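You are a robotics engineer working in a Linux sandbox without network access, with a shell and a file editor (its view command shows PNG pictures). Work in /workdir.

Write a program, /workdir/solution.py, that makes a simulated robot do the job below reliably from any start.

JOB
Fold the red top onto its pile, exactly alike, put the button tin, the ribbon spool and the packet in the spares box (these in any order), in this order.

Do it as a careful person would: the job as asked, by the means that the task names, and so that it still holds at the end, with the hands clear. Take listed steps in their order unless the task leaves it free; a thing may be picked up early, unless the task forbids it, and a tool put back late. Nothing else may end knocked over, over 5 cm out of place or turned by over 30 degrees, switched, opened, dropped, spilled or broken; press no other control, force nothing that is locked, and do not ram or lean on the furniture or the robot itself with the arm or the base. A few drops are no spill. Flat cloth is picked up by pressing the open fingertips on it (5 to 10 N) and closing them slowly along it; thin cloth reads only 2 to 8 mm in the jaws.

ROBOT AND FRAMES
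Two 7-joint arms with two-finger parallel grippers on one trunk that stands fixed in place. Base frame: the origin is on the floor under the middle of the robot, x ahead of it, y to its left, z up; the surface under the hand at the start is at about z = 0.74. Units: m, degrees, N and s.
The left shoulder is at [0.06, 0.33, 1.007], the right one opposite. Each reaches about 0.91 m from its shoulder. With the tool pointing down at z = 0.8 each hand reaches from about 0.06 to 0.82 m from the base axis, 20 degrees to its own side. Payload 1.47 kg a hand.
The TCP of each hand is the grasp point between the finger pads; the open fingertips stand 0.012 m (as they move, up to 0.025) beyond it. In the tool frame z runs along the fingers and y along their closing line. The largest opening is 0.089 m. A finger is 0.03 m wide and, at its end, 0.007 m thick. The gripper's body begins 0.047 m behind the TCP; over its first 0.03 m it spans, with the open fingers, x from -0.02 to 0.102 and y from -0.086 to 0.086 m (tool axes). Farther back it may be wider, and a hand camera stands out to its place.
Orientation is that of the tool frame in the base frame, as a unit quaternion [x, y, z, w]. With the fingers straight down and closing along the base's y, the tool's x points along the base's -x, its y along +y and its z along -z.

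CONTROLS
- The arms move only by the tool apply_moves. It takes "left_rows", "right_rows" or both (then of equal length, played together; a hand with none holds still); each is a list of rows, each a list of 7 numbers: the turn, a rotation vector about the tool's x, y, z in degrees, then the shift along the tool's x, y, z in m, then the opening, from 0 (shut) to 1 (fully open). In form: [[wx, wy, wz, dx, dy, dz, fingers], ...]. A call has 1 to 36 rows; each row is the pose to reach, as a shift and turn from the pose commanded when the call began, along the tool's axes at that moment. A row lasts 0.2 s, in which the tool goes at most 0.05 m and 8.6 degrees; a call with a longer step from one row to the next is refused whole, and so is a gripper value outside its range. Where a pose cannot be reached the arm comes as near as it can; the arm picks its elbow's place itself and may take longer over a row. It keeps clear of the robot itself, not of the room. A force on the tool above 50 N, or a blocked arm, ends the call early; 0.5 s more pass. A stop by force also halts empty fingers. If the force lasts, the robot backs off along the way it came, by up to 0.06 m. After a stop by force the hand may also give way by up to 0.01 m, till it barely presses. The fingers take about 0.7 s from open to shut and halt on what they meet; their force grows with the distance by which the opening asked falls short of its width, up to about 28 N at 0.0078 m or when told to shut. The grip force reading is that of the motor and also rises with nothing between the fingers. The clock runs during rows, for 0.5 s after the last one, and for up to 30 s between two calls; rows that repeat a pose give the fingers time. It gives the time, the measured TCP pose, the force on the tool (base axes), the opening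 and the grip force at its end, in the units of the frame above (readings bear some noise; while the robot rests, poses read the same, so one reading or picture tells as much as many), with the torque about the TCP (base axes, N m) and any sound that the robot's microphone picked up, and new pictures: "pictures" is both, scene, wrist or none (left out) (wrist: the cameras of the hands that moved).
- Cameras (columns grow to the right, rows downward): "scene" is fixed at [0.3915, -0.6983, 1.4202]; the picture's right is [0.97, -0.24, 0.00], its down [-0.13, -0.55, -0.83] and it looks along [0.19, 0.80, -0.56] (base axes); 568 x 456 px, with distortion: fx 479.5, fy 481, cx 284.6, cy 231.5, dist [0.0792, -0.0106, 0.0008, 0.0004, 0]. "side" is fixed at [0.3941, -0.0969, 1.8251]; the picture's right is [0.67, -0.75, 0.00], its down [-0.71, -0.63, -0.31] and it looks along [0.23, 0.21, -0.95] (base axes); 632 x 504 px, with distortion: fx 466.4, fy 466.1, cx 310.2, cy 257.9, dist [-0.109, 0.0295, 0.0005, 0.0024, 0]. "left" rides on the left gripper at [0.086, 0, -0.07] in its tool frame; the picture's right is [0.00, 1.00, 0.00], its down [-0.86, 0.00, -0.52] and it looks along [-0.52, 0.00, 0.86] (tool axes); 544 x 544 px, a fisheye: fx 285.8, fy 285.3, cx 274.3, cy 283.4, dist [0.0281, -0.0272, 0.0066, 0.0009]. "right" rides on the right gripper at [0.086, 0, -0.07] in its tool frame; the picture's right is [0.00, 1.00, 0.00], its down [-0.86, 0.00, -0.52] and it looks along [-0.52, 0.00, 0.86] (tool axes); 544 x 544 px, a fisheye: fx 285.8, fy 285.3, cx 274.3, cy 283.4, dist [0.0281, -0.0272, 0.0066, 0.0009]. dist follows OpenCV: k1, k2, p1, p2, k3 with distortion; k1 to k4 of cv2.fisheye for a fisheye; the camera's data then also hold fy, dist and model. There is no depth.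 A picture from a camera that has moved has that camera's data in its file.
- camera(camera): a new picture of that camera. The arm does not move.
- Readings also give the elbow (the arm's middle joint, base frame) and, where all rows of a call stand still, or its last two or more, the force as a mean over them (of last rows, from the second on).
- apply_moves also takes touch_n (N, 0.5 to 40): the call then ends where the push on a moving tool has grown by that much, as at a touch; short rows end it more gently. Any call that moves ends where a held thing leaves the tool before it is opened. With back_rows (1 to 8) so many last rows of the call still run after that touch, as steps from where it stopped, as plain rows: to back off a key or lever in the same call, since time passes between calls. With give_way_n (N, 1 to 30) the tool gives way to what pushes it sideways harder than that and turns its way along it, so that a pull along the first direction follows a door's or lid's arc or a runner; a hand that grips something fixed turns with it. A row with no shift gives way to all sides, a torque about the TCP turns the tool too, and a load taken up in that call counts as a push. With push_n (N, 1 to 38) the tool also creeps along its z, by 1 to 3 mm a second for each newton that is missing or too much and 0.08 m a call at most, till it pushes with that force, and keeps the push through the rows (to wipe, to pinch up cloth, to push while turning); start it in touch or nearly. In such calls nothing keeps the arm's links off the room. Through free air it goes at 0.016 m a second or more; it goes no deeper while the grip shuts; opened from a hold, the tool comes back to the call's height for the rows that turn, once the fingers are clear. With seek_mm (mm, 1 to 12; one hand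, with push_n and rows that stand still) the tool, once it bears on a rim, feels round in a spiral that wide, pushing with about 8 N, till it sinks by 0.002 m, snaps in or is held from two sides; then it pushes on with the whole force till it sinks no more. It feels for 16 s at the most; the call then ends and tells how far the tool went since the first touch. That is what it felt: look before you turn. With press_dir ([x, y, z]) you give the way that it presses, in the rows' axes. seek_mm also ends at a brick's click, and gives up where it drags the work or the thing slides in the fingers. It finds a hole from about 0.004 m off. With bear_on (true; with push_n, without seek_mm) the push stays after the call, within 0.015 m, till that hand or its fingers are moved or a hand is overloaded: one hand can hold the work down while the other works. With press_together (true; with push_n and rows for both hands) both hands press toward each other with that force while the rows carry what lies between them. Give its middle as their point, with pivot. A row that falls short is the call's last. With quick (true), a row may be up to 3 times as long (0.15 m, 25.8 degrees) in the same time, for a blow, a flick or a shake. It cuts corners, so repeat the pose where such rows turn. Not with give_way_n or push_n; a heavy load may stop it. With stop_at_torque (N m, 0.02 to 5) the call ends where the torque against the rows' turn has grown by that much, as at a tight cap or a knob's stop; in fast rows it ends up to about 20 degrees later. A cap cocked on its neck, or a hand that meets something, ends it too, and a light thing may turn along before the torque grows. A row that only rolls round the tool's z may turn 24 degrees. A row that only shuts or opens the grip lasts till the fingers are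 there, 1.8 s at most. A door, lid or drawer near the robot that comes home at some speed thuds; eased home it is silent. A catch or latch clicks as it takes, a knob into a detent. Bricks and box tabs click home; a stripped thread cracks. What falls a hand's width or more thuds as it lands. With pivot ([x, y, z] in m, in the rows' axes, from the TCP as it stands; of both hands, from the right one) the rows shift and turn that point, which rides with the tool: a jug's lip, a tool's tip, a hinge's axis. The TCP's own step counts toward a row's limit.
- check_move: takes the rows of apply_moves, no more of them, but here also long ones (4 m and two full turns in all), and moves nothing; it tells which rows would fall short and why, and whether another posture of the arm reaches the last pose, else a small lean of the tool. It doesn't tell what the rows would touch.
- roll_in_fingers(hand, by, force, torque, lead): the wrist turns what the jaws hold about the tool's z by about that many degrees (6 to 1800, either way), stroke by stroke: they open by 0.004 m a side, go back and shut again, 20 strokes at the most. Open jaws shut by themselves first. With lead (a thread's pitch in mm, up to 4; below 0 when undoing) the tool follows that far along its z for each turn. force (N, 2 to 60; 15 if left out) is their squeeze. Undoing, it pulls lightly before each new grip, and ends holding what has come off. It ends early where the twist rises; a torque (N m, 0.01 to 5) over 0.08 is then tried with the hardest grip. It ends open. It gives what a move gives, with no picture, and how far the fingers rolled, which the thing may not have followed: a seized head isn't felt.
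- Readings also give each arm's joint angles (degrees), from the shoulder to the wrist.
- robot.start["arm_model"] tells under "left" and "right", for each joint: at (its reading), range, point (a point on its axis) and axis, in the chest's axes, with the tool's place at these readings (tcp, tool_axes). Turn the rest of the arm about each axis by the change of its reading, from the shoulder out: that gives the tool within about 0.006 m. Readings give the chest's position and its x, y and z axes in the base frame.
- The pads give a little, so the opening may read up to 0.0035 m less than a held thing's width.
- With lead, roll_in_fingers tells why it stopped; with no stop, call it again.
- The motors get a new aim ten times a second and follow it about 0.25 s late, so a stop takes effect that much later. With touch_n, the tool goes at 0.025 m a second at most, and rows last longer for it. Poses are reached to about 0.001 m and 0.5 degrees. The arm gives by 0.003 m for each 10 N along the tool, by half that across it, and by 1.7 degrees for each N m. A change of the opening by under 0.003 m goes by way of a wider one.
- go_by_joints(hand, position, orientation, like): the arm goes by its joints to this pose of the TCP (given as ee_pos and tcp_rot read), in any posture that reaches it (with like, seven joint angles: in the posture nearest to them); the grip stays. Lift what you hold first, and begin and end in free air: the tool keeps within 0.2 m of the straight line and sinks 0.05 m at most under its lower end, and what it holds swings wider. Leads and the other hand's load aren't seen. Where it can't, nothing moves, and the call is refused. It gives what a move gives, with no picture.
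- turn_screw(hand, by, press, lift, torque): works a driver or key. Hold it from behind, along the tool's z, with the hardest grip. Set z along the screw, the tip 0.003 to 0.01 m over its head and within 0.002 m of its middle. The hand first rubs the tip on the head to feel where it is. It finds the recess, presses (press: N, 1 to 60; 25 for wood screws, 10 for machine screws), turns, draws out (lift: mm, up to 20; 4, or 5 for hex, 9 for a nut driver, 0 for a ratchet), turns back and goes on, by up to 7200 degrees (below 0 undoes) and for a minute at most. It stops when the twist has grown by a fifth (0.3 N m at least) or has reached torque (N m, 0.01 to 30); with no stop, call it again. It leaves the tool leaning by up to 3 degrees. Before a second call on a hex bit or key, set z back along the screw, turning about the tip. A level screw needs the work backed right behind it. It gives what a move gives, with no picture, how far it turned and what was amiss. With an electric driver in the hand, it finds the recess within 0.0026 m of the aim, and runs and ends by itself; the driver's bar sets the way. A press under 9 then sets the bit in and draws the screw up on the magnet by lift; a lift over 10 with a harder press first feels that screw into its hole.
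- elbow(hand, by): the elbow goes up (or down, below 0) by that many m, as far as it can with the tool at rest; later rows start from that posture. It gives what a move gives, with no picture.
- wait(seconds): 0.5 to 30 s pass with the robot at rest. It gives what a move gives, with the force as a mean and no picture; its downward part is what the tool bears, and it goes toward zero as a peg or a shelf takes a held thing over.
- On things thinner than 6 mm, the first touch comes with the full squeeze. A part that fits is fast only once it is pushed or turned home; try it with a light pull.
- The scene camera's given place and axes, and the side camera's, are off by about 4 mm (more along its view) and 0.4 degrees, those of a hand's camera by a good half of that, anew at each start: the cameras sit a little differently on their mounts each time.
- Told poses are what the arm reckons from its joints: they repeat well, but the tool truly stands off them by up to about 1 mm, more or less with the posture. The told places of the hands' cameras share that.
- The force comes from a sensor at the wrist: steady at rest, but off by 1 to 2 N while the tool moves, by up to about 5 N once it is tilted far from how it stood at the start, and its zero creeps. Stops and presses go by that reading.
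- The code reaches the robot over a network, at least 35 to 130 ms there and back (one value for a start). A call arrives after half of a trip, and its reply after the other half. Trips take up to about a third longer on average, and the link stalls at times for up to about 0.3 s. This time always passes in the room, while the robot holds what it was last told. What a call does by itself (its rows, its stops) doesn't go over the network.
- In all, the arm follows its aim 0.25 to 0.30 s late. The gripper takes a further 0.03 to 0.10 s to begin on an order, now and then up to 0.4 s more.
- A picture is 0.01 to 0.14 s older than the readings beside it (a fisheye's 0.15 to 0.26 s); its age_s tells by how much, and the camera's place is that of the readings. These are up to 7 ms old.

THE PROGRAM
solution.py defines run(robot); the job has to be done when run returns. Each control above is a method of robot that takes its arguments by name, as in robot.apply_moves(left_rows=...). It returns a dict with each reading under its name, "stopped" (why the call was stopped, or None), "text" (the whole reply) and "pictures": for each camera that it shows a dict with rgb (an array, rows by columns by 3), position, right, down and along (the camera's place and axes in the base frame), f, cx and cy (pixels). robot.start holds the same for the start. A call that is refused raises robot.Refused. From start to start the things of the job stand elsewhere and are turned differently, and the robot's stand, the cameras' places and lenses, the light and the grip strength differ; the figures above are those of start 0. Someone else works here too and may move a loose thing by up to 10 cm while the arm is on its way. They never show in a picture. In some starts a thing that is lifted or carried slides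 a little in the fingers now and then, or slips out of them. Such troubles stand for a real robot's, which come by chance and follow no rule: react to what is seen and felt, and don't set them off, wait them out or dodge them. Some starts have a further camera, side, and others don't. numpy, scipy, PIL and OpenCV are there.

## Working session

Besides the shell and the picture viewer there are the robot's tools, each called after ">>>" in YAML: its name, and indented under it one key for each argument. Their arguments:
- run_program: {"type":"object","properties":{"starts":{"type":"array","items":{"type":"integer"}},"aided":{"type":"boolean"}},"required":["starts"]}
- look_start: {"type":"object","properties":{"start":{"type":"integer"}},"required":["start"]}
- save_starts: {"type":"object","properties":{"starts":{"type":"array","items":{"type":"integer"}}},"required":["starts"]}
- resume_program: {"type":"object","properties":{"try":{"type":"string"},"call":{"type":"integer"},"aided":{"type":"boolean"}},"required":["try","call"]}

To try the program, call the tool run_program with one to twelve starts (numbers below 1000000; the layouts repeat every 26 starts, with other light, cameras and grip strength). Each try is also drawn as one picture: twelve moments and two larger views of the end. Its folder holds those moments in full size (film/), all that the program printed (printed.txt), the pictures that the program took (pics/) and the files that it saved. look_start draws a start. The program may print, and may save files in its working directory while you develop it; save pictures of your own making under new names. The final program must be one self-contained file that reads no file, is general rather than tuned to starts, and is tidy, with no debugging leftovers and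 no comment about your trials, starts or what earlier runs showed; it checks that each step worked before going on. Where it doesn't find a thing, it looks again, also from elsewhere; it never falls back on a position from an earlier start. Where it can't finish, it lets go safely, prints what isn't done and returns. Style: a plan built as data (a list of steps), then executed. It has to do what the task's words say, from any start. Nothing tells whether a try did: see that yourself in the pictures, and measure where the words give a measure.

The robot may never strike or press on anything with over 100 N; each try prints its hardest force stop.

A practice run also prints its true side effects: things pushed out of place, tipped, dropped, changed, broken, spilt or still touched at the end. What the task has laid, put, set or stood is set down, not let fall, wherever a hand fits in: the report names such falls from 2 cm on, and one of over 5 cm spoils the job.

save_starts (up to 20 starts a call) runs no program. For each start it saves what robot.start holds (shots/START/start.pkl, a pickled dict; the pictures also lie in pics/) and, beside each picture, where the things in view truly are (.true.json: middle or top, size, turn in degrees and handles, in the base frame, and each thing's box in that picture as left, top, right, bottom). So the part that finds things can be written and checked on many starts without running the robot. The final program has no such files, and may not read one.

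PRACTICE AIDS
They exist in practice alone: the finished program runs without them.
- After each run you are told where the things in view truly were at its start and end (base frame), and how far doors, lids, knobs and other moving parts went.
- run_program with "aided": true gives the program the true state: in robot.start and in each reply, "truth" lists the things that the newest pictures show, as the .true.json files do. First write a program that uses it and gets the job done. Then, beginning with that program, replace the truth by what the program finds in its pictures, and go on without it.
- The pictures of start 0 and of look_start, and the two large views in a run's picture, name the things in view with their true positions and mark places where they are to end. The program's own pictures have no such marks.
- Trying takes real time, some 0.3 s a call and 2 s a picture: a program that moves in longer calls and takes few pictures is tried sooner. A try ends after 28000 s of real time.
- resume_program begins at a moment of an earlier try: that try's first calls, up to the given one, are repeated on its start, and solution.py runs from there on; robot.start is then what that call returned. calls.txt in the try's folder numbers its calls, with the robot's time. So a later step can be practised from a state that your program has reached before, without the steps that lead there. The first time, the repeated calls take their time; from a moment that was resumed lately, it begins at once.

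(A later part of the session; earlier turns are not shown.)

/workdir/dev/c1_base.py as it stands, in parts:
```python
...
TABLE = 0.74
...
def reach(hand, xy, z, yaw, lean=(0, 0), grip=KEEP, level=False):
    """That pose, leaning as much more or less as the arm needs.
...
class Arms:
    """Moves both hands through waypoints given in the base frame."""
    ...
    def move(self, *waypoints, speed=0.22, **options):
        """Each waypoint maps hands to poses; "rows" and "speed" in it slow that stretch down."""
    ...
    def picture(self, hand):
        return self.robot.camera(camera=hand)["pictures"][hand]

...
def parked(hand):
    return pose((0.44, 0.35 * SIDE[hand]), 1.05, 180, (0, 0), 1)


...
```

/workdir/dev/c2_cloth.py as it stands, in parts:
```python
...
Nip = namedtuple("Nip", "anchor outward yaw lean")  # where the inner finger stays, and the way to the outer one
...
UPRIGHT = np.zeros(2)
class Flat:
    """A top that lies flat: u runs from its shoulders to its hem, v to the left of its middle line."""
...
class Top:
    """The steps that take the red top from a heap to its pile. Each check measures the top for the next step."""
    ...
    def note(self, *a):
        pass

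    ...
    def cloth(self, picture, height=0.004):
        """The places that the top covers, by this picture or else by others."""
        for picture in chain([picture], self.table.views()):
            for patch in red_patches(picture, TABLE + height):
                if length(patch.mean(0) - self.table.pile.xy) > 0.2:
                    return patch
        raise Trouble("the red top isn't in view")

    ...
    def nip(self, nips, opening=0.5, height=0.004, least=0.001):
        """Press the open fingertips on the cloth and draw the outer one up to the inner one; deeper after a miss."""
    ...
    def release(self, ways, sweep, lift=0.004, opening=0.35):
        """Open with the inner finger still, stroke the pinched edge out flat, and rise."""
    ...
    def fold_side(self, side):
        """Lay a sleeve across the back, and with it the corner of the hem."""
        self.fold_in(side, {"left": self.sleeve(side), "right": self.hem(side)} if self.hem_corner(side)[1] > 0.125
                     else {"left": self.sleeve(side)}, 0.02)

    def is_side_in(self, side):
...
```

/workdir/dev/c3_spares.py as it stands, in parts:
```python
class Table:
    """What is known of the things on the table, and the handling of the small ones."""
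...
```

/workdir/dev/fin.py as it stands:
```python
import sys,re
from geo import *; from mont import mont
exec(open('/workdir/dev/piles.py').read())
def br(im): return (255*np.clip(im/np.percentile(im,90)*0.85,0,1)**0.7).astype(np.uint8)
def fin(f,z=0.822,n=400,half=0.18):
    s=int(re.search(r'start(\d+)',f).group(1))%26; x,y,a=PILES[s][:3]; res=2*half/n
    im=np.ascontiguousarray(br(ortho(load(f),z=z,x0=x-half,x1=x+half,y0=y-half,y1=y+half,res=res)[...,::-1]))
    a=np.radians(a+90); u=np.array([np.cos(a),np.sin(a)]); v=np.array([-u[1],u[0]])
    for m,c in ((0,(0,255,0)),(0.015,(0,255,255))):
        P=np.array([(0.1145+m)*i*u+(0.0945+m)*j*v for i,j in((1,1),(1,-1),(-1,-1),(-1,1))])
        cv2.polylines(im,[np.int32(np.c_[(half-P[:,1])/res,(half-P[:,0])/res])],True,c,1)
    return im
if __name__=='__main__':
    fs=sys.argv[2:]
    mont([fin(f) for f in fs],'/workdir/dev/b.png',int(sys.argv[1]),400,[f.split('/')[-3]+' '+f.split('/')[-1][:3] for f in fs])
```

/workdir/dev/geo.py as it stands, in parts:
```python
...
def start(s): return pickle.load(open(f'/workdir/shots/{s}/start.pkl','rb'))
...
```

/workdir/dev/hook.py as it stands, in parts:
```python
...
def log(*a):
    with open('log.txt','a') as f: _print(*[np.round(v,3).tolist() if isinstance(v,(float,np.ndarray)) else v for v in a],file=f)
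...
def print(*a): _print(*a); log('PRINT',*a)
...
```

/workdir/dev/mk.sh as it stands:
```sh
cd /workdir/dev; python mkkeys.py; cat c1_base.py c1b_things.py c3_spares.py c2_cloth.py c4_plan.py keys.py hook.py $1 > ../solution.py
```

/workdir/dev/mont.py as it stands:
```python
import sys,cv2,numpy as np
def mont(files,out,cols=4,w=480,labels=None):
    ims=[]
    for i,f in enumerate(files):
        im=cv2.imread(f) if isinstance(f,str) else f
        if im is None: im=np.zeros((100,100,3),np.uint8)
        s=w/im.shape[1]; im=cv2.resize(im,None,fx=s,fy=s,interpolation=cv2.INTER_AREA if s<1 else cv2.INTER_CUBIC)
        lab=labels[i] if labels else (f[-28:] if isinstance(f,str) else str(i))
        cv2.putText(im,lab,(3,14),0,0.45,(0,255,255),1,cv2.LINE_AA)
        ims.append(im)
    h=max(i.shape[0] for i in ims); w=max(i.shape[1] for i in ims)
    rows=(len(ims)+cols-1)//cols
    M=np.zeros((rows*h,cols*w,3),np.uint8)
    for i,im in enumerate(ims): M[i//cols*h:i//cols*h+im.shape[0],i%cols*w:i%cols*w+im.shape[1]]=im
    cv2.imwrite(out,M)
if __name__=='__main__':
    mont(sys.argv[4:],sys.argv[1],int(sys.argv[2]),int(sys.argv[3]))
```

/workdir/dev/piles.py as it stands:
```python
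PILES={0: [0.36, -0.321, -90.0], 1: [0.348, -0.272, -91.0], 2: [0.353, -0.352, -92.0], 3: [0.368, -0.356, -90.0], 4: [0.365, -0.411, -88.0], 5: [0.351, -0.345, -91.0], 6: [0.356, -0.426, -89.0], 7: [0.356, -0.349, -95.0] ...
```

View /workdir/dev/a.png

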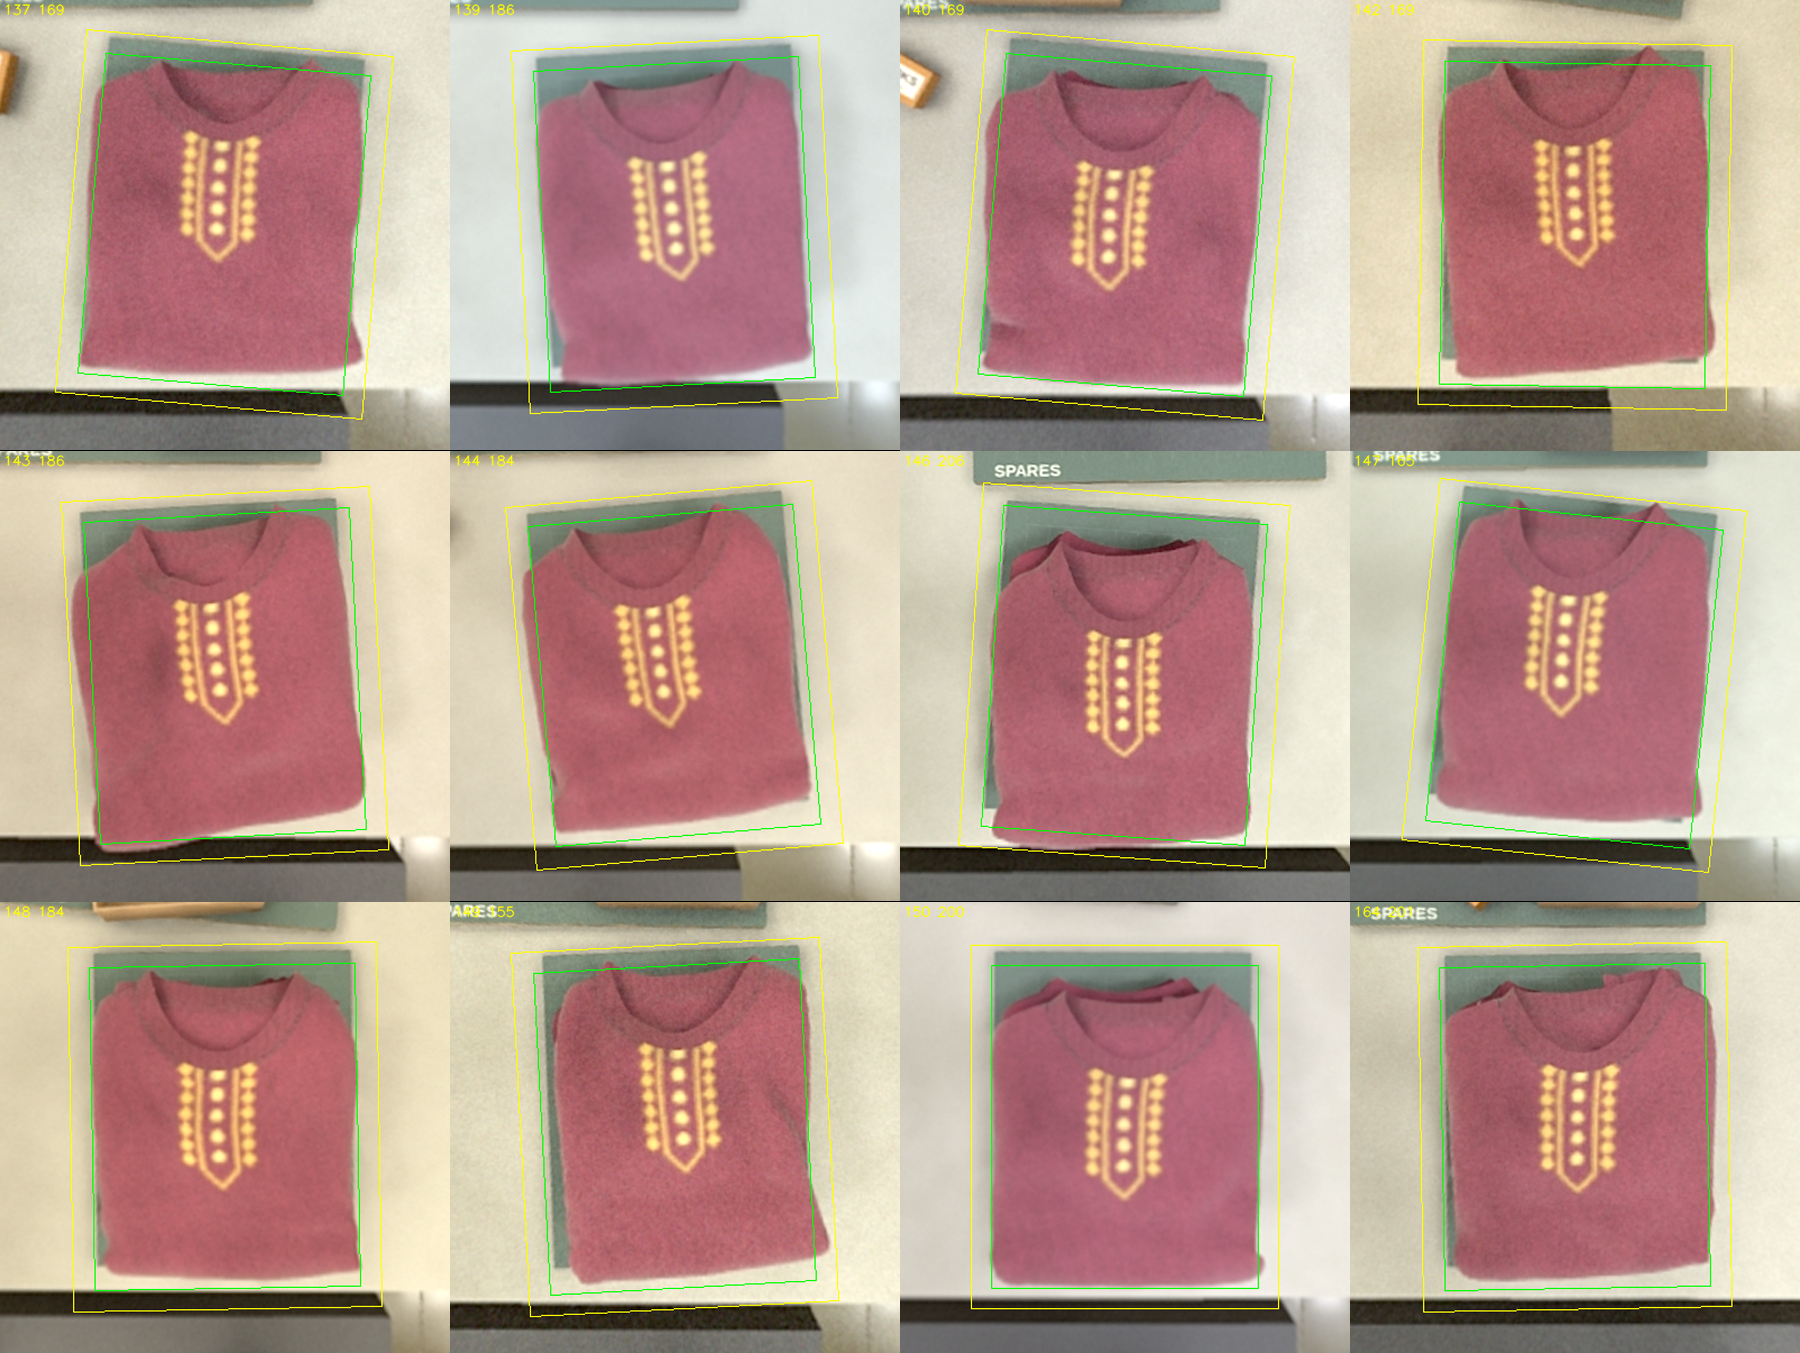

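View /workdir/dev/b.png

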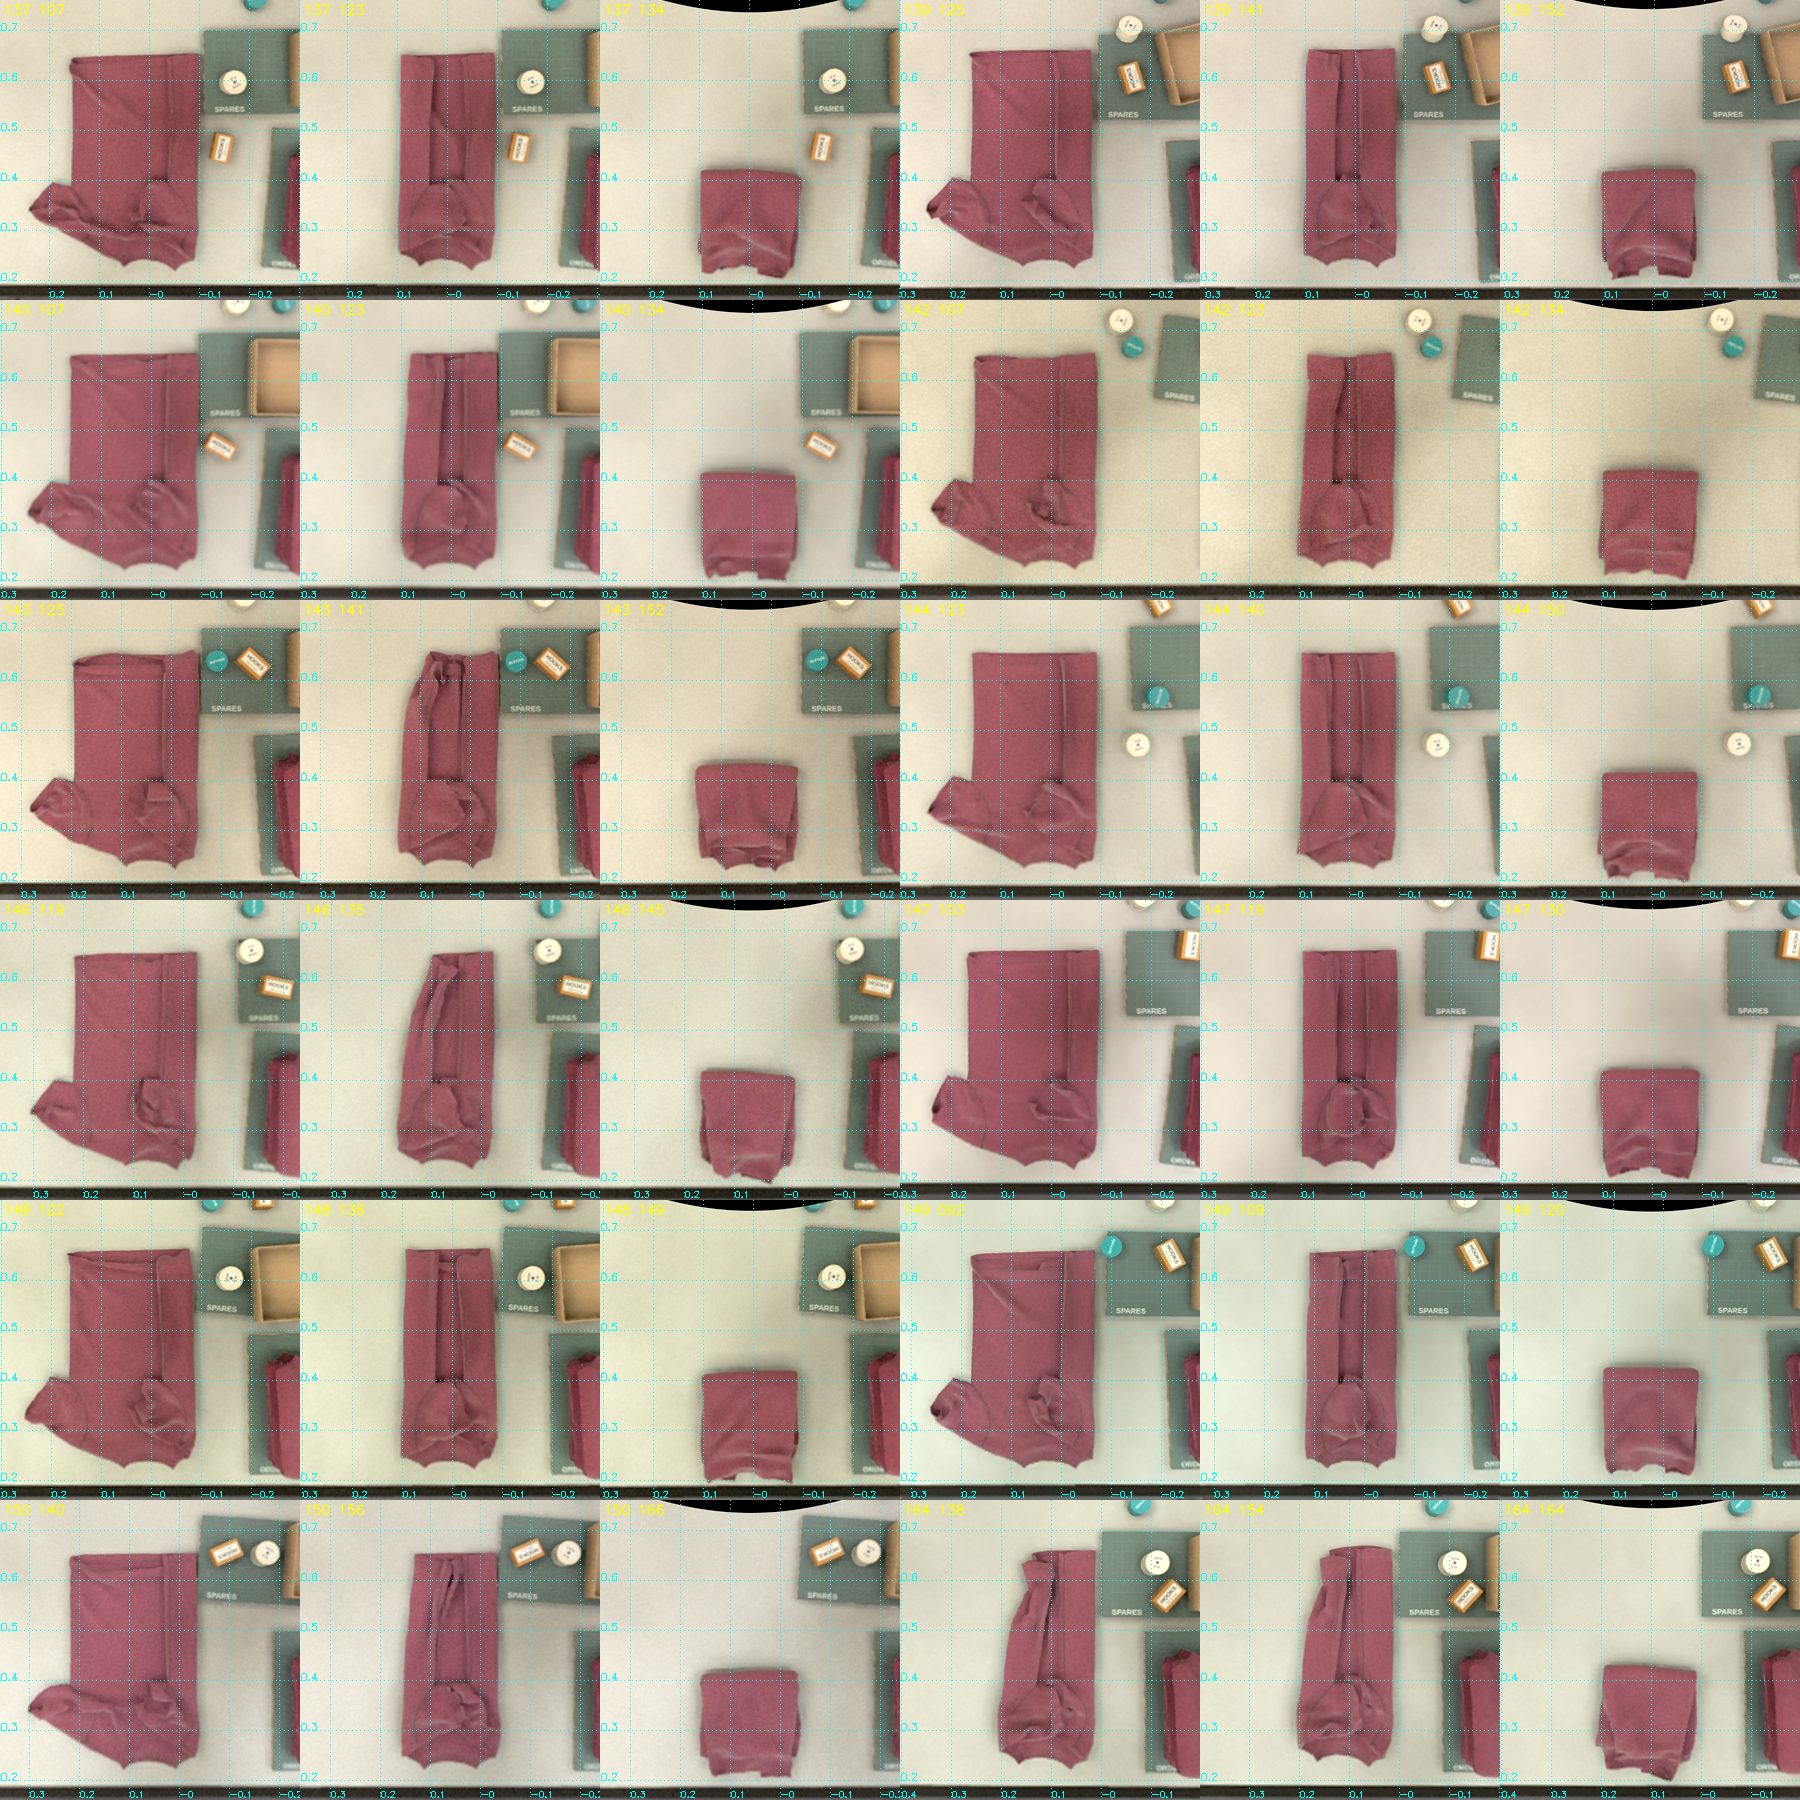

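```bash
cd /workdir/dev; for s in 146 164 143; do echo $s; paste <(grep camera ../runs/035_start$s/calls.txt | cut -d' ' -f1,2) <(ls ../runs/035_start$s/pics | grep png | tail -n +5) | grep left | tail -7 | tr '\n' ';'; echo; done; python - <<'EOF'
import glob,re,numpy as np
exec(open('/workdir/dev/piles.py').read())
o=[]
for d in sorted(glob.glob('/workdir/runs/03[01]_start*')):
    s=int(re.search(r'start(\d+)',d).group(1)); P=PILES[s%26]
    m=re.findall(r'\[pile\] \S+ \[([-\d.]+), ([-\d.]+)\] ([-\d.]+)',open(d+'/log.txt').read())
    x,y,a=map(float,m[-1]); o.append((1000*(x-P[0]),1000*(y-P[1]),a-P[2]-90))
print(np.round(np.mean(o,0),1),np.round(np.std(o,0),1))
EOF
for r in 031 033 035; do python t_on.py $r; done | grep -o "sl[-0-9.]* print \[[-0-9 ]*\] [-0-9.]*" | sed 's/[a-z]//g;s/[][]//g' > /tmp/o.txt; for r in 031 033 035; do python t_on.py $r; done | python -c "
import sys,re,numpy as np
A=[]
for l in sys.stdin:
    p=l.split('|')[1:]
    if len(p)==2: A.append([[float(x) for x in re.findall(r'-?\d+\.?\d*',q)] for q in p])
A=np.array(A); print(np.round(A.mean(0),1)); print(np.round(A.std(0),1))"
```

```text
146
84 195.0	107_left.png;86 196.3	109_left.png;88 197.6	111_left.png;94 213.8	119_left.png;106 240.6	133_left.png;108 241.9	135_left.png;117 263.9	145_left.png;
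164
96 203.1	122_left.png;108 230.4	136_left.png;110 231.5	138_left.png;121 257.8	151_left.png;122 258.0	152_left.png;124 259.3	154_left.png;133 282.2	164_left.png;
143
87 190.7	111_left.png;89 192.0	113_left.png;91 193.2	115_left.png;99 214.0	125_left.png;111 239.2	139_left.png;113 240.4	141_left.png;122 262.8	152_left.png;
[-0.9  3.2  0.7] [2.6 1.9 0.7]
[[   0.9 -109.   108.   -88.1   94.5    1.2    6.5    3.3   -5.9  609.2]
 [   0.9 -111.4  115.   -95.9   97.1    2.1   13.9    4.4    2.3  582.9]]
[[ 0.   1.8  2.3  2.2  2.2  0.3  1.9  2.   1.1 26.3]
 [ 0.   5.5  6.7  5.1  5.6  1.9  8.3  8.9  4.3 26.4]]
```

```bash
cd /workdir/dev; cat > e28.py <<'EOF'
def setup(robot):
    A=Arms(robot); T=Top(A,Table(A))
    T.neck=np.array([0.255,0.28]); T.table.pile=type('P',(),dict(xy=np.array([0.356,-0.25])))
    y=A.state['left'][1]
    T.flat=Flat(T.cloth(A.picture('left'),0.008),0)
    A.state['left'][6]=A.state['right'][6]=1.0
    T.is_side_in(-1)
    return A,T
def fold_in(self, side, flaps, sweep):
        arms, outward, yaw = self.arms, side * self.flat.v, 180 + self.flat.angle
        def over(hand, share, drop=0.0, lean=0):
            anchor, target, peak, low = flaps[hand]
            return reach(hand, anchor + share * (target - anchor), TABLE + peak + drop * (low - peak),
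                         yaw + (1 - 2 * share) * (taken[hand][3] - yaw), lean * outward)
        log(flaps)
        arms.move({"left": reach("left", flaps["left"].anchor, 0.9, yaw, grip=0.5)})
        taken = self.nip({hand: Nip(flap.anchor, outward, yaw, UPRIGHT) for hand, flap in flaps.items()})
        self.note('a','right')
        for share in (0.4,0.56):
            arms.move({hand: over(hand, share) for hand in flaps}); self.note('b','right')
        arms.move({"left": over("left", 0.85, 0.55), "right": over("right", 1, 1)}); self.note('c','right')
        self.release({"right": -outward}, 0.015); self.note('d','right')
        arms.move({"right": parked("right")})
        arms.move({"left": over("left", 1, 1, 38)})
        self.release({"left": -outward}, sweep)
Top.fold_in=fold_in
def main(robot):
    A,T=setup(robot); T.fold_side(1); T.is_side_in(1)
EOF
sh mk.sh e28.py; cat > sr.py <<'EOF'
import sys,glob,cv2
from mont import mont
from fin import br
A=[];L=[]
for r in sys.argv[1:]:
    d=glob.glob(f'../runs/{r}_start*')[0]
    F=sorted(glob.glob(d+'/pics/*_right.png'))[-5:]+sorted(glob.glob(d+'/pics/*_left.png'))[-1:]
    A+=[br(cv2.imread(f))[130:460,107:437] if 'right' in f else br(cv2.imread(f))[30:330,122:422] for f in F]; L+=[r+' '+f[-13:-4] for f in F]
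mont(A,'a.png',6,310,L)
EOF
```

```text
(no output)
```

>>> resume_program:
  try: "035_start146"
  call: 94

```text
start 146: the program ran to its end; ended at 246 s after 21 calls; force stops 0; side effects: none; picture: runs/036_start146/film.png
truly, at the start (base frame, m): red top middle [0.378, 0.106, 0.772], its own corners (two of the hem, then the upper outer ends) [[0.37, 0.027, 0.741], [0.374, 0.099, 0.741], [0.483, 0.138, 0.741], [0.294, 0.064, 0.741]], the middle of its top edge [0.414, 0.185, 0.745], 20% lying open; button tin middle [0.753, -0.137, 0.75], turned -1.0 degrees; spares box top [0.662, -0.321, 0.753], turned -96.0 degrees; ribbon spool middle [0.662, -0.126, 0.761], turned 105.0 degrees; packet middle [0.659, 0.021, 0.75], turned -104.0 degrees
truly, at the end (base frame, m): red top middle [0.432, 0.064, 0.749], its own corners (two of the hem, then the upper outer ends) [[0.621, 0.046, 0.773], [0.654, 0.029, 0.755], [0.362, 0.097, 0.747], [0.328, 0.05, 0.772]], the middle of its top edge [0.239, 0.065, 0.742], 48% lying open; button tin middle [0.753, -0.137, 0.75], turned -1.0 degrees; spares box top [0.662, -0.321, 0.753], turned -96.0 degrees; ribbon spool middle [0.662, -0.126, 0.761], turned 105.0 degrees; packet middle [0.592, -0.18, 0.759], turned -102.0 degrees; folded red top middle [0.357, -0.248, 0.801], turned -94.0 degrees; folded red top middle [0.362, -0.246, 0.78], turned -93.0 degrees; folded red top middle [0.356, -0.254, 0.759], turned -96.0 degrees; order board middle [0.356, -0.247, 0.744], turned -94.0 degrees; spares board middle [0.607, -0.271, 0.744], turned -89.0 degrees; spares box middle [0.662, -0.321, 0.766], turned -96.0 degrees
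```

```bash
cd /workdir/dev; cut -c1-330 ../runs/036_start146/log.txt; python sr.py 036
```

```text
[side] 215/4 [0.228, 0.067] -0.385 [0.0, 0.011] [[0.089, 0.086, 0.088, 0.087, 0.087], [0.185, 0.23, 0.152, 0.149, 0.151]]
{'left': Flap(anchor=array([0.34867826, 0.26869565]), target=array([0.34219652, 0.04806724]), peak=np.float64(0.1123001342638647), low=0.034999999999999996), 'right': Flap(anchor=array([0.59928051, 0.19501779]), target=array([0.59868499, 0.10633946]), peak=np.float64(0.048472131214366186), low=0.018)}
[shut] 225/36 l:[0.349,0.269,0.743] y180 l[0,0] Fz7 w4.0 j19 r:[0.615,0.2,0.746] y209 l[14,8] Fz6 w3.3 j13
[a] 225/39 l:[0.349,0.269,0.743] y180 l[0,0] Fz7 w4.0 j19 r:[0.615,0.2,0.746] y209 l[14,8] Fz6 w3.3 j13 right
[b] 226/53 l:[0.346,0.18,0.852] y180 l[0,0] Fz-0 w3.6 j25 r:[0.599,0.16,0.788] y186 l[6,5] Fz-0 w3.3 j12 right
[b] 227/63 l:[0.345,0.145,0.852] y180 l[0,0] Fz-0 w3.6 j29 r:[0.599,0.145,0.788] y176 l[3,3] Fz0 w3.3 j10 right
[c] 230/82 l:[0.343,0.081,0.81] y180 l[0,0] Fz-0 w3.6 j37 r:[0.599,0.106,0.758] y150 l[0,0] Fz1 w3.3 j5 right
[release] 230/82 l:[0.343,0.081,0.81] y180 l[0,0] Fz-0 w3.6 j37 r:[0.599,0.106,0.758] y150 l[0,0] Fz1 w3.3 j5
[d] 232/101 l:[0.343,0.081,0.81] y180 l[0,0] Fz-0 w3.6 j37 r:[0.598,0.076,0.858] y150 l[0,0] Fz0 w31.4 j6 right
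[release] 239/141 l:[0.342,0.048,0.775] y180 l[0,38] Fz-0 w3.6 j34
[side] 246/155 [0.233, 0.079] -3.262 [-0.008, 0.01] [[0.093, 0.088, 0.088, 0.084, 0.079], [0.093, 0.089, 0.089, 0.074, 0.037]]
```

View /workdir/dev/a.png

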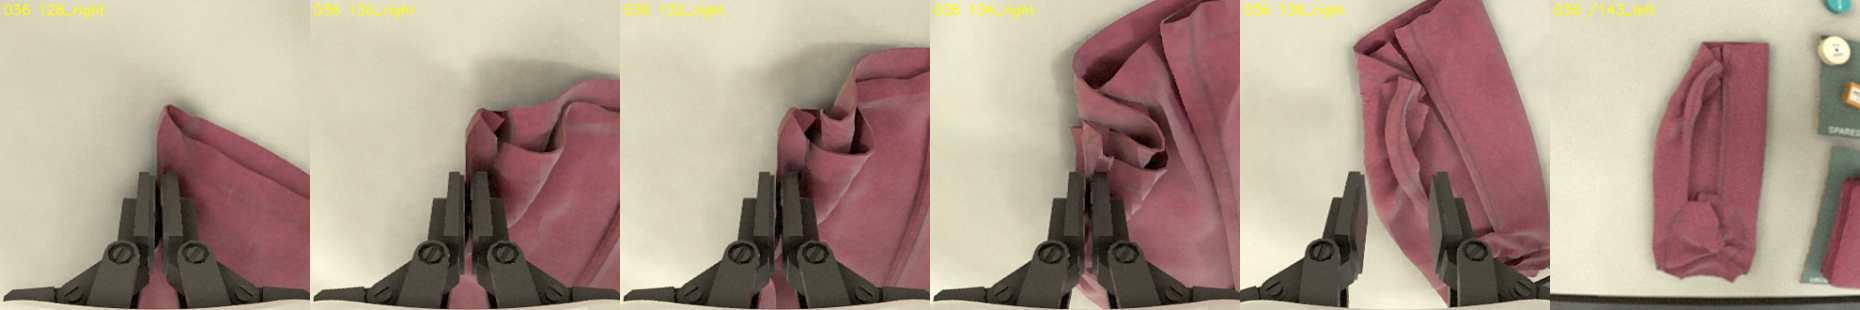

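```bash
cd /workdir/dev; cat > e28t.py <<'EOF'
def setup(robot):
    A=Arms(robot); T=Top(A,Table(A))
    T.neck=np.array([0.255,0.28]); T.table.pile=type('P',(),dict(xy=np.array([0.356,-0.25])))
    T.flat=Flat(T.cloth(A.picture('left'),0.008),0)
    A.state['left'][6]=A.state['right'][6]=1.0
    T.is_side_in(-1)
    return A,T
def fold_in(self, side, flaps, sweep):
        arms, outward, yaw = self.arms, side * self.flat.v, 180 + self.flat.angle
        def over(hand, share, drop=0.0, lean=0):
            anchor, target, peak, low = flaps[hand]
            off=((held[hand]-anchor)@self.flat.u+V['pull']*(hand=='right'))*self.flat.u
            peak+=V['up']*(hand=='right')
            return reach(hand, anchor + off + share * (target - anchor), TABLE + peak + drop * (low - peak),
                         yaw + (1 - V['m'] * share) * (taken[hand][3] - yaw), lean * outward)
        arms.move({"left": reach("left", flaps["left"].anchor, 0.9, yaw, grip=0.5)})
        taken = self.nip({hand: Nip(flap.anchor, outward, yaw, UPRIGHT) for hand, flap in flaps.items()})
        held={h:arms.state[h][:2].copy() for h in flaps}
        self.note('a','right')
        for share in (0.4,0.56):
            arms.move({hand: over(hand, share,0,V['lean']*(hand=='right')) for hand in flaps}); self.note('b','right')
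        arms.move({"left": over("left", 0.85, 0.55), "right": over("right", 1, 1,V['lean'])}); self.note('c','right')
        self.release({"right": -outward}, 0.015); self.note('d','right')
        arms.move({"right": parked("right")})
        arms.move({"left": over("left", 1, 1, 38)})
        self.release({"left": -outward}, sweep)
Top.fold_in=fold_in
def main(robot):
    A,T=setup(robot); T.fold_side(1); T.is_side_in(1)
V=dict(m=1,pull=0,up=0,lean=0)
EOF
cat > var.sh <<'EOF'
cd /workdir/dev; (cat e28t.py; echo "V.update($1); log(V)") > e28.py; sh mk.sh e28.py
EOF
sh var.sh "m=1,pull=0.003,lean=25"
```

```text
(no output)
```

>>> resume_program:
  try: "035_start146"
  call: 94

```text
start 146: the program ran to its end; ended at 244 s after 21 calls; force stops 0; side effects: none; picture: runs/037_start146/film.png
truly, at the start (base frame, m): red top middle [0.378, 0.106, 0.772], its own corners (two of the hem, then the upper outer ends) [[0.37, 0.027, 0.741], [0.374, 0.099, 0.741], [0.483, 0.138, 0.741], [0.294, 0.064, 0.741]], the middle of its top edge [0.414, 0.185, 0.745], 20% lying open; button tin middle [0.753, -0.137, 0.75], turned -1.0 degrees; spares box top [0.662, -0.321, 0.753], turned -96.0 degrees; ribbon spool middle [0.662, -0.126, 0.761], turned 105.0 degrees; packet middle [0.659, 0.021, 0.75], turned -104.0 degrees
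truly, at the end (base frame, m): red top middle [0.436, 0.065, 0.748], its own corners (two of the hem, then the upper outer ends) [[0.654, 0.07, 0.746], [0.655, 0.03, 0.755], [0.363, 0.095, 0.747], [0.33, 0.053, 0.771]], the middle of its top edge [0.241, 0.067, 0.742], 50% lying open; button tin middle [0.753, -0.137, 0.75], turned -1.0 degrees; spares box top [0.662, -0.321, 0.753], turned -96.0 degrees; ribbon spool middle [0.662, -0.126, 0.761], turned 105.0 degrees; packet middle [0.592, -0.18, 0.759], turned -102.0 degrees; folded red top middle [0.357, -0.248, 0.801], turned -94.0 degrees; folded red top middle [0.362, -0.246, 0.78], turned -93.0 degrees; folded red top middle [0.356, -0.254, 0.759], turned -96.0 degrees; order board middle [0.356, -0.247, 0.744], turned -94.0 degrees; spares board middle [0.607, -0.271, 0.744], turned -89.0 degrees; spares box middle [0.662, -0.321, 0.766], turned -96.0 degrees
```

```bash
cd /workdir/dev; sh var.sh "m=1,pull=0.003,lean=0"
```

```text
(no output)
```

>>> resume_program:
  try: "035_start146"
  call: 94

```text
start 146: the program ran to its end; ended at 246 s after 21 calls; force stops 0; side effects: none; picture: runs/038_start146/film.png
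truly, at the start (base frame, m): red top middle [0.378, 0.106, 0.772], its own corners (two of the hem, then the upper outer ends) [[0.37, 0.027, 0.741], [0.374, 0.099, 0.741], [0.483, 0.138, 0.741], [0.294, 0.064, 0.741]], the middle of its top edge [0.414, 0.185, 0.745], 20% lying open; button tin middle [0.753, -0.137, 0.75], turned -1.0 degrees; spares box top [0.662, -0.321, 0.753], turned -96.0 degrees; ribbon spool middle [0.662, -0.126, 0.761], turned 105.0 degrees; packet middle [0.659, 0.021, 0.75], turned -104.0 degrees
truly, at the end (base frame, m): red top middle [0.438, 0.066, 0.748], its own corners (two of the hem, then the upper outer ends) [[0.659, 0.084, 0.756], [0.657, 0.037, 0.755], [0.365, 0.1, 0.747], [0.332, 0.042, 0.775]], the middle of its top edge [0.243, 0.072, 0.742], 49% lying open; button tin middle [0.753, -0.137, 0.75], turned -1.0 degrees; spares box top [0.662, -0.321, 0.753], turned -96.0 degrees; ribbon spool middle [0.662, -0.126, 0.761], turned 105.0 degrees; packet middle [0.592, -0.18, 0.759], turned -102.0 degrees; folded red top middle [0.357, -0.248, 0.801], turned -94.0 degrees; folded red top middle [0.362, -0.246, 0.78], turned -93.0 degrees; folded red top middle [0.356, -0.254, 0.759], turned -96.0 degrees; order board middle [0.356, -0.247, 0.744], turned -94.0 degrees; spares board middle [0.607, -0.271, 0.744], turned -89.0 degrees; spares box middle [0.662, -0.321, 0.766], turned -96.0 degrees
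```

```bash
cd /workdir/dev; for r in 037 038; do grep -E "^\[(c|side)|TROUBLE|TEXT|^\{" ../runs/${r}_start146/log.txt | cut -c1-200; done; python sr.py 037 038
```

```text
{'m': 1, 'pull': 0.003, 'up': 0, 'lean': 25}
[side] 215/5 [0.23, 0.069] -0.385 [0.0, 0.01] [[0.091, 0.088, 0.09, 0.089, 0.091], [0.187, 0.226, 0.15, 0.147, 0.147]]
[c] 229/148 l:[0.343,0.085,0.809] y180 l[0,0] Fz-0 w3.6 j36 r:[0.613,0.11,0.758] y180 l[0,25] Fz1 w3.6 j29 right
[side] 244/280 [0.235, 0.081] -4.543 [-0.008, 0.01] [[0.094, 0.089, 0.088, 0.082, 0.074], [0.093, 0.089, 0.089, 0.085, 0.075]]
{'m': 1, 'pull': 0.003, 'up': 0, 'lean': 0}
[side] 215/6 [0.228, 0.067] -0.387 [0.0, 0.01] [[0.087, 0.084, 0.086, 0.087, 0.087], [0.187, 0.23, 0.152, 0.149, 0.151]]
[c] 230/148 l:[0.343,0.081,0.81] y180 l[0,0] Fz-0 w3.6 j37 r:[0.618,0.106,0.758] y180 l[2,1] Fz1 w3.3 j11 right
[side] 246/321 [0.234, 0.076] -2.848 [0.0, 0.01] [[0.085, 0.084, 0.085, 0.08, 0.074], [0.083, 0.084, 0.084, 0.079, 0.079]]
```

View /workdir/dev/a.png

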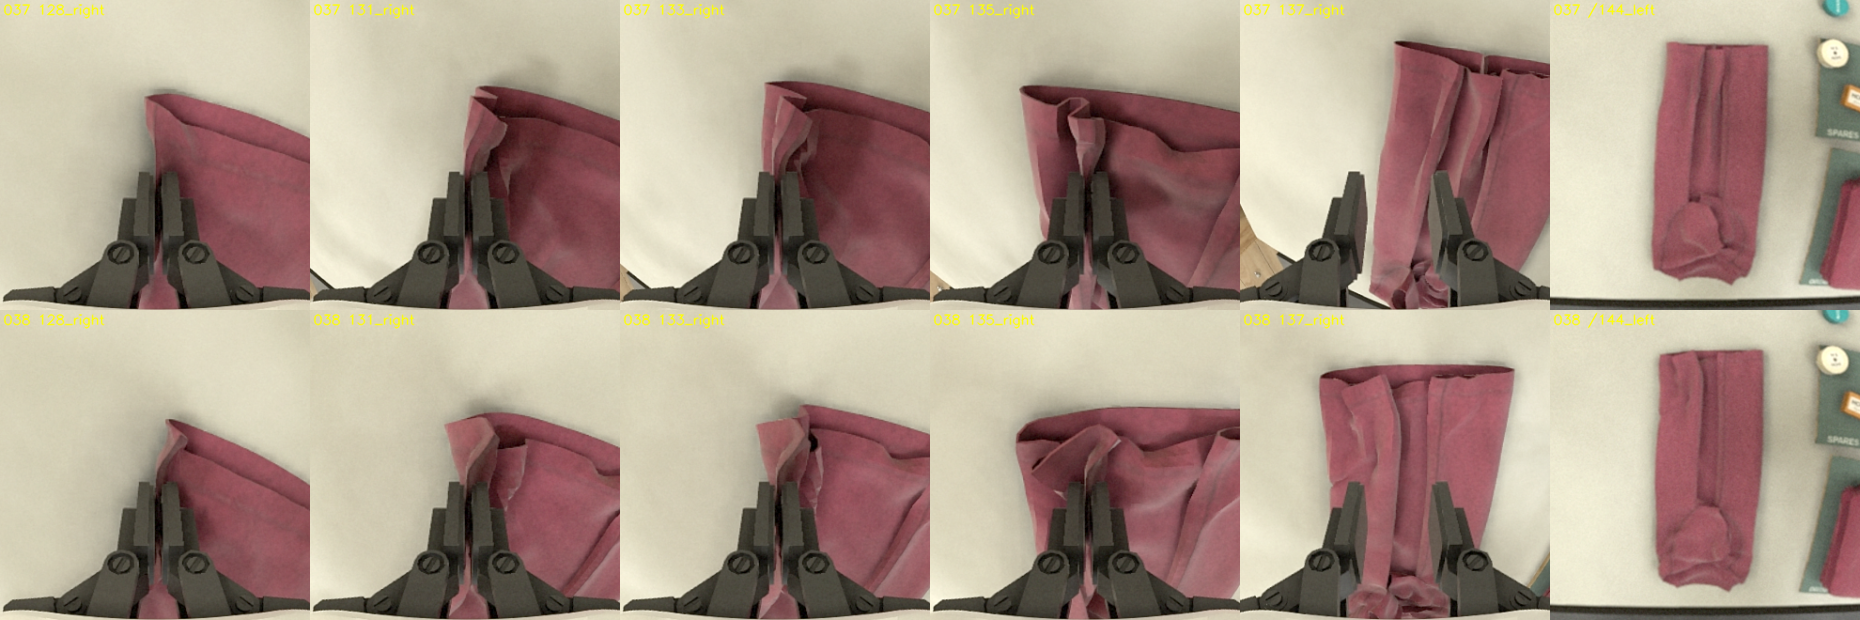

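```bash
cd /workdir/dev; for r in 030 031 033 035; do python t_on.py $r; done | python -c "
import sys,re,numpy as np
exec(open('piles.py').read())
A=[]
for l in sys.stdin:
    p=l.split('|')[1:]; s=int(l.split()[0])
    if len(p)==2: A.append([s,*PILES[s%26][:3],*[float(x) for x in re.findall(r'-?\d+\.?\d*',p[1])]])
A=np.array(A); A=A[np.argsort(A[:,2])]
for g in np.array_split(A,4): print(np.round(g[:,2].mean(),2),'ext',np.round(g[:,5:9].mean(0)),'sl',np.round(g[:,9].mean(),1),np.round(g[:,9].std(),1),'print',np.round(g[:,10:13].mean(0),1),np.round(g[:,10:13].std(0),1))
print(np.corrcoef(A[:,3],A[:,9])[0,1])"; grep -h -E "^\[(hang|packet)" -A2 ../runs/031_start{52,58,62,66}/log.txt | grep -E "^\[(hang|packet|release)" | cut -c1-170
```

```text
-0.4 ext [-112.  115.  -94.   96.] sl 2.0 1.6 print [13.8  2.4  3.3] [8.3 8.3 3.6]
-0.35 ext [-112.  116.  -97.   98.] sl 2.6 1.5 print [15.   5.8  2.4] [8.2 9.5 2.6]
-0.31 ext [-111.  112.  -91.   99.] sl 1.1 2.1 print [12.3  7.8  1.4] [7.6 7.4 6.5]
-0.24 ext [-116.  112.  -96.   98.] sl 3.0 1.8 print [9.  6.3 2.3] [ 9.4 12.4  5.9]
-0.2495606743885576
[packet] 238/2015 0.187 0.204 0.474 0.192
[hang] 250/2250 l:[0.271,0.075,1.047] y270 l[0,-12] Fz-1 w6.6 j14 r:[0.271,-0.073,1.047] y90 l[0,12] Fz-0 w8.4 j21 scene
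[packet] 191/2037 0.188 0.204 0.431 0.184
[hang] 204/2261 l:[0.275,0.073,1.043] y269 l[0,-12] Fz-1 w9.1 j17 r:[0.273,-0.067,1.043] y89 l[0,12] Fz-0 w8.0 j22 scene
[packet] 219/2102 0.192 0.21 0.494 0.182
[hang] 232/2346 l:[0.275,0.072,1.043] y270 l[0,-12] Fz0 w7.6 j16 r:[0.275,-0.066,1.043] y90 l[0,12] Fz-0 w8.7 j22 scene
[packet] 242/2276 0.195 0.211 1.614 0.18
[hang] 256/2545 l:[0.276,0.07,1.047] y274 l[1,-12] Fz-1 w8.3 j17 r:[0.286,-0.066,1.047] y94 l[-1,12] Fz0 w7.9 j13 scene
```

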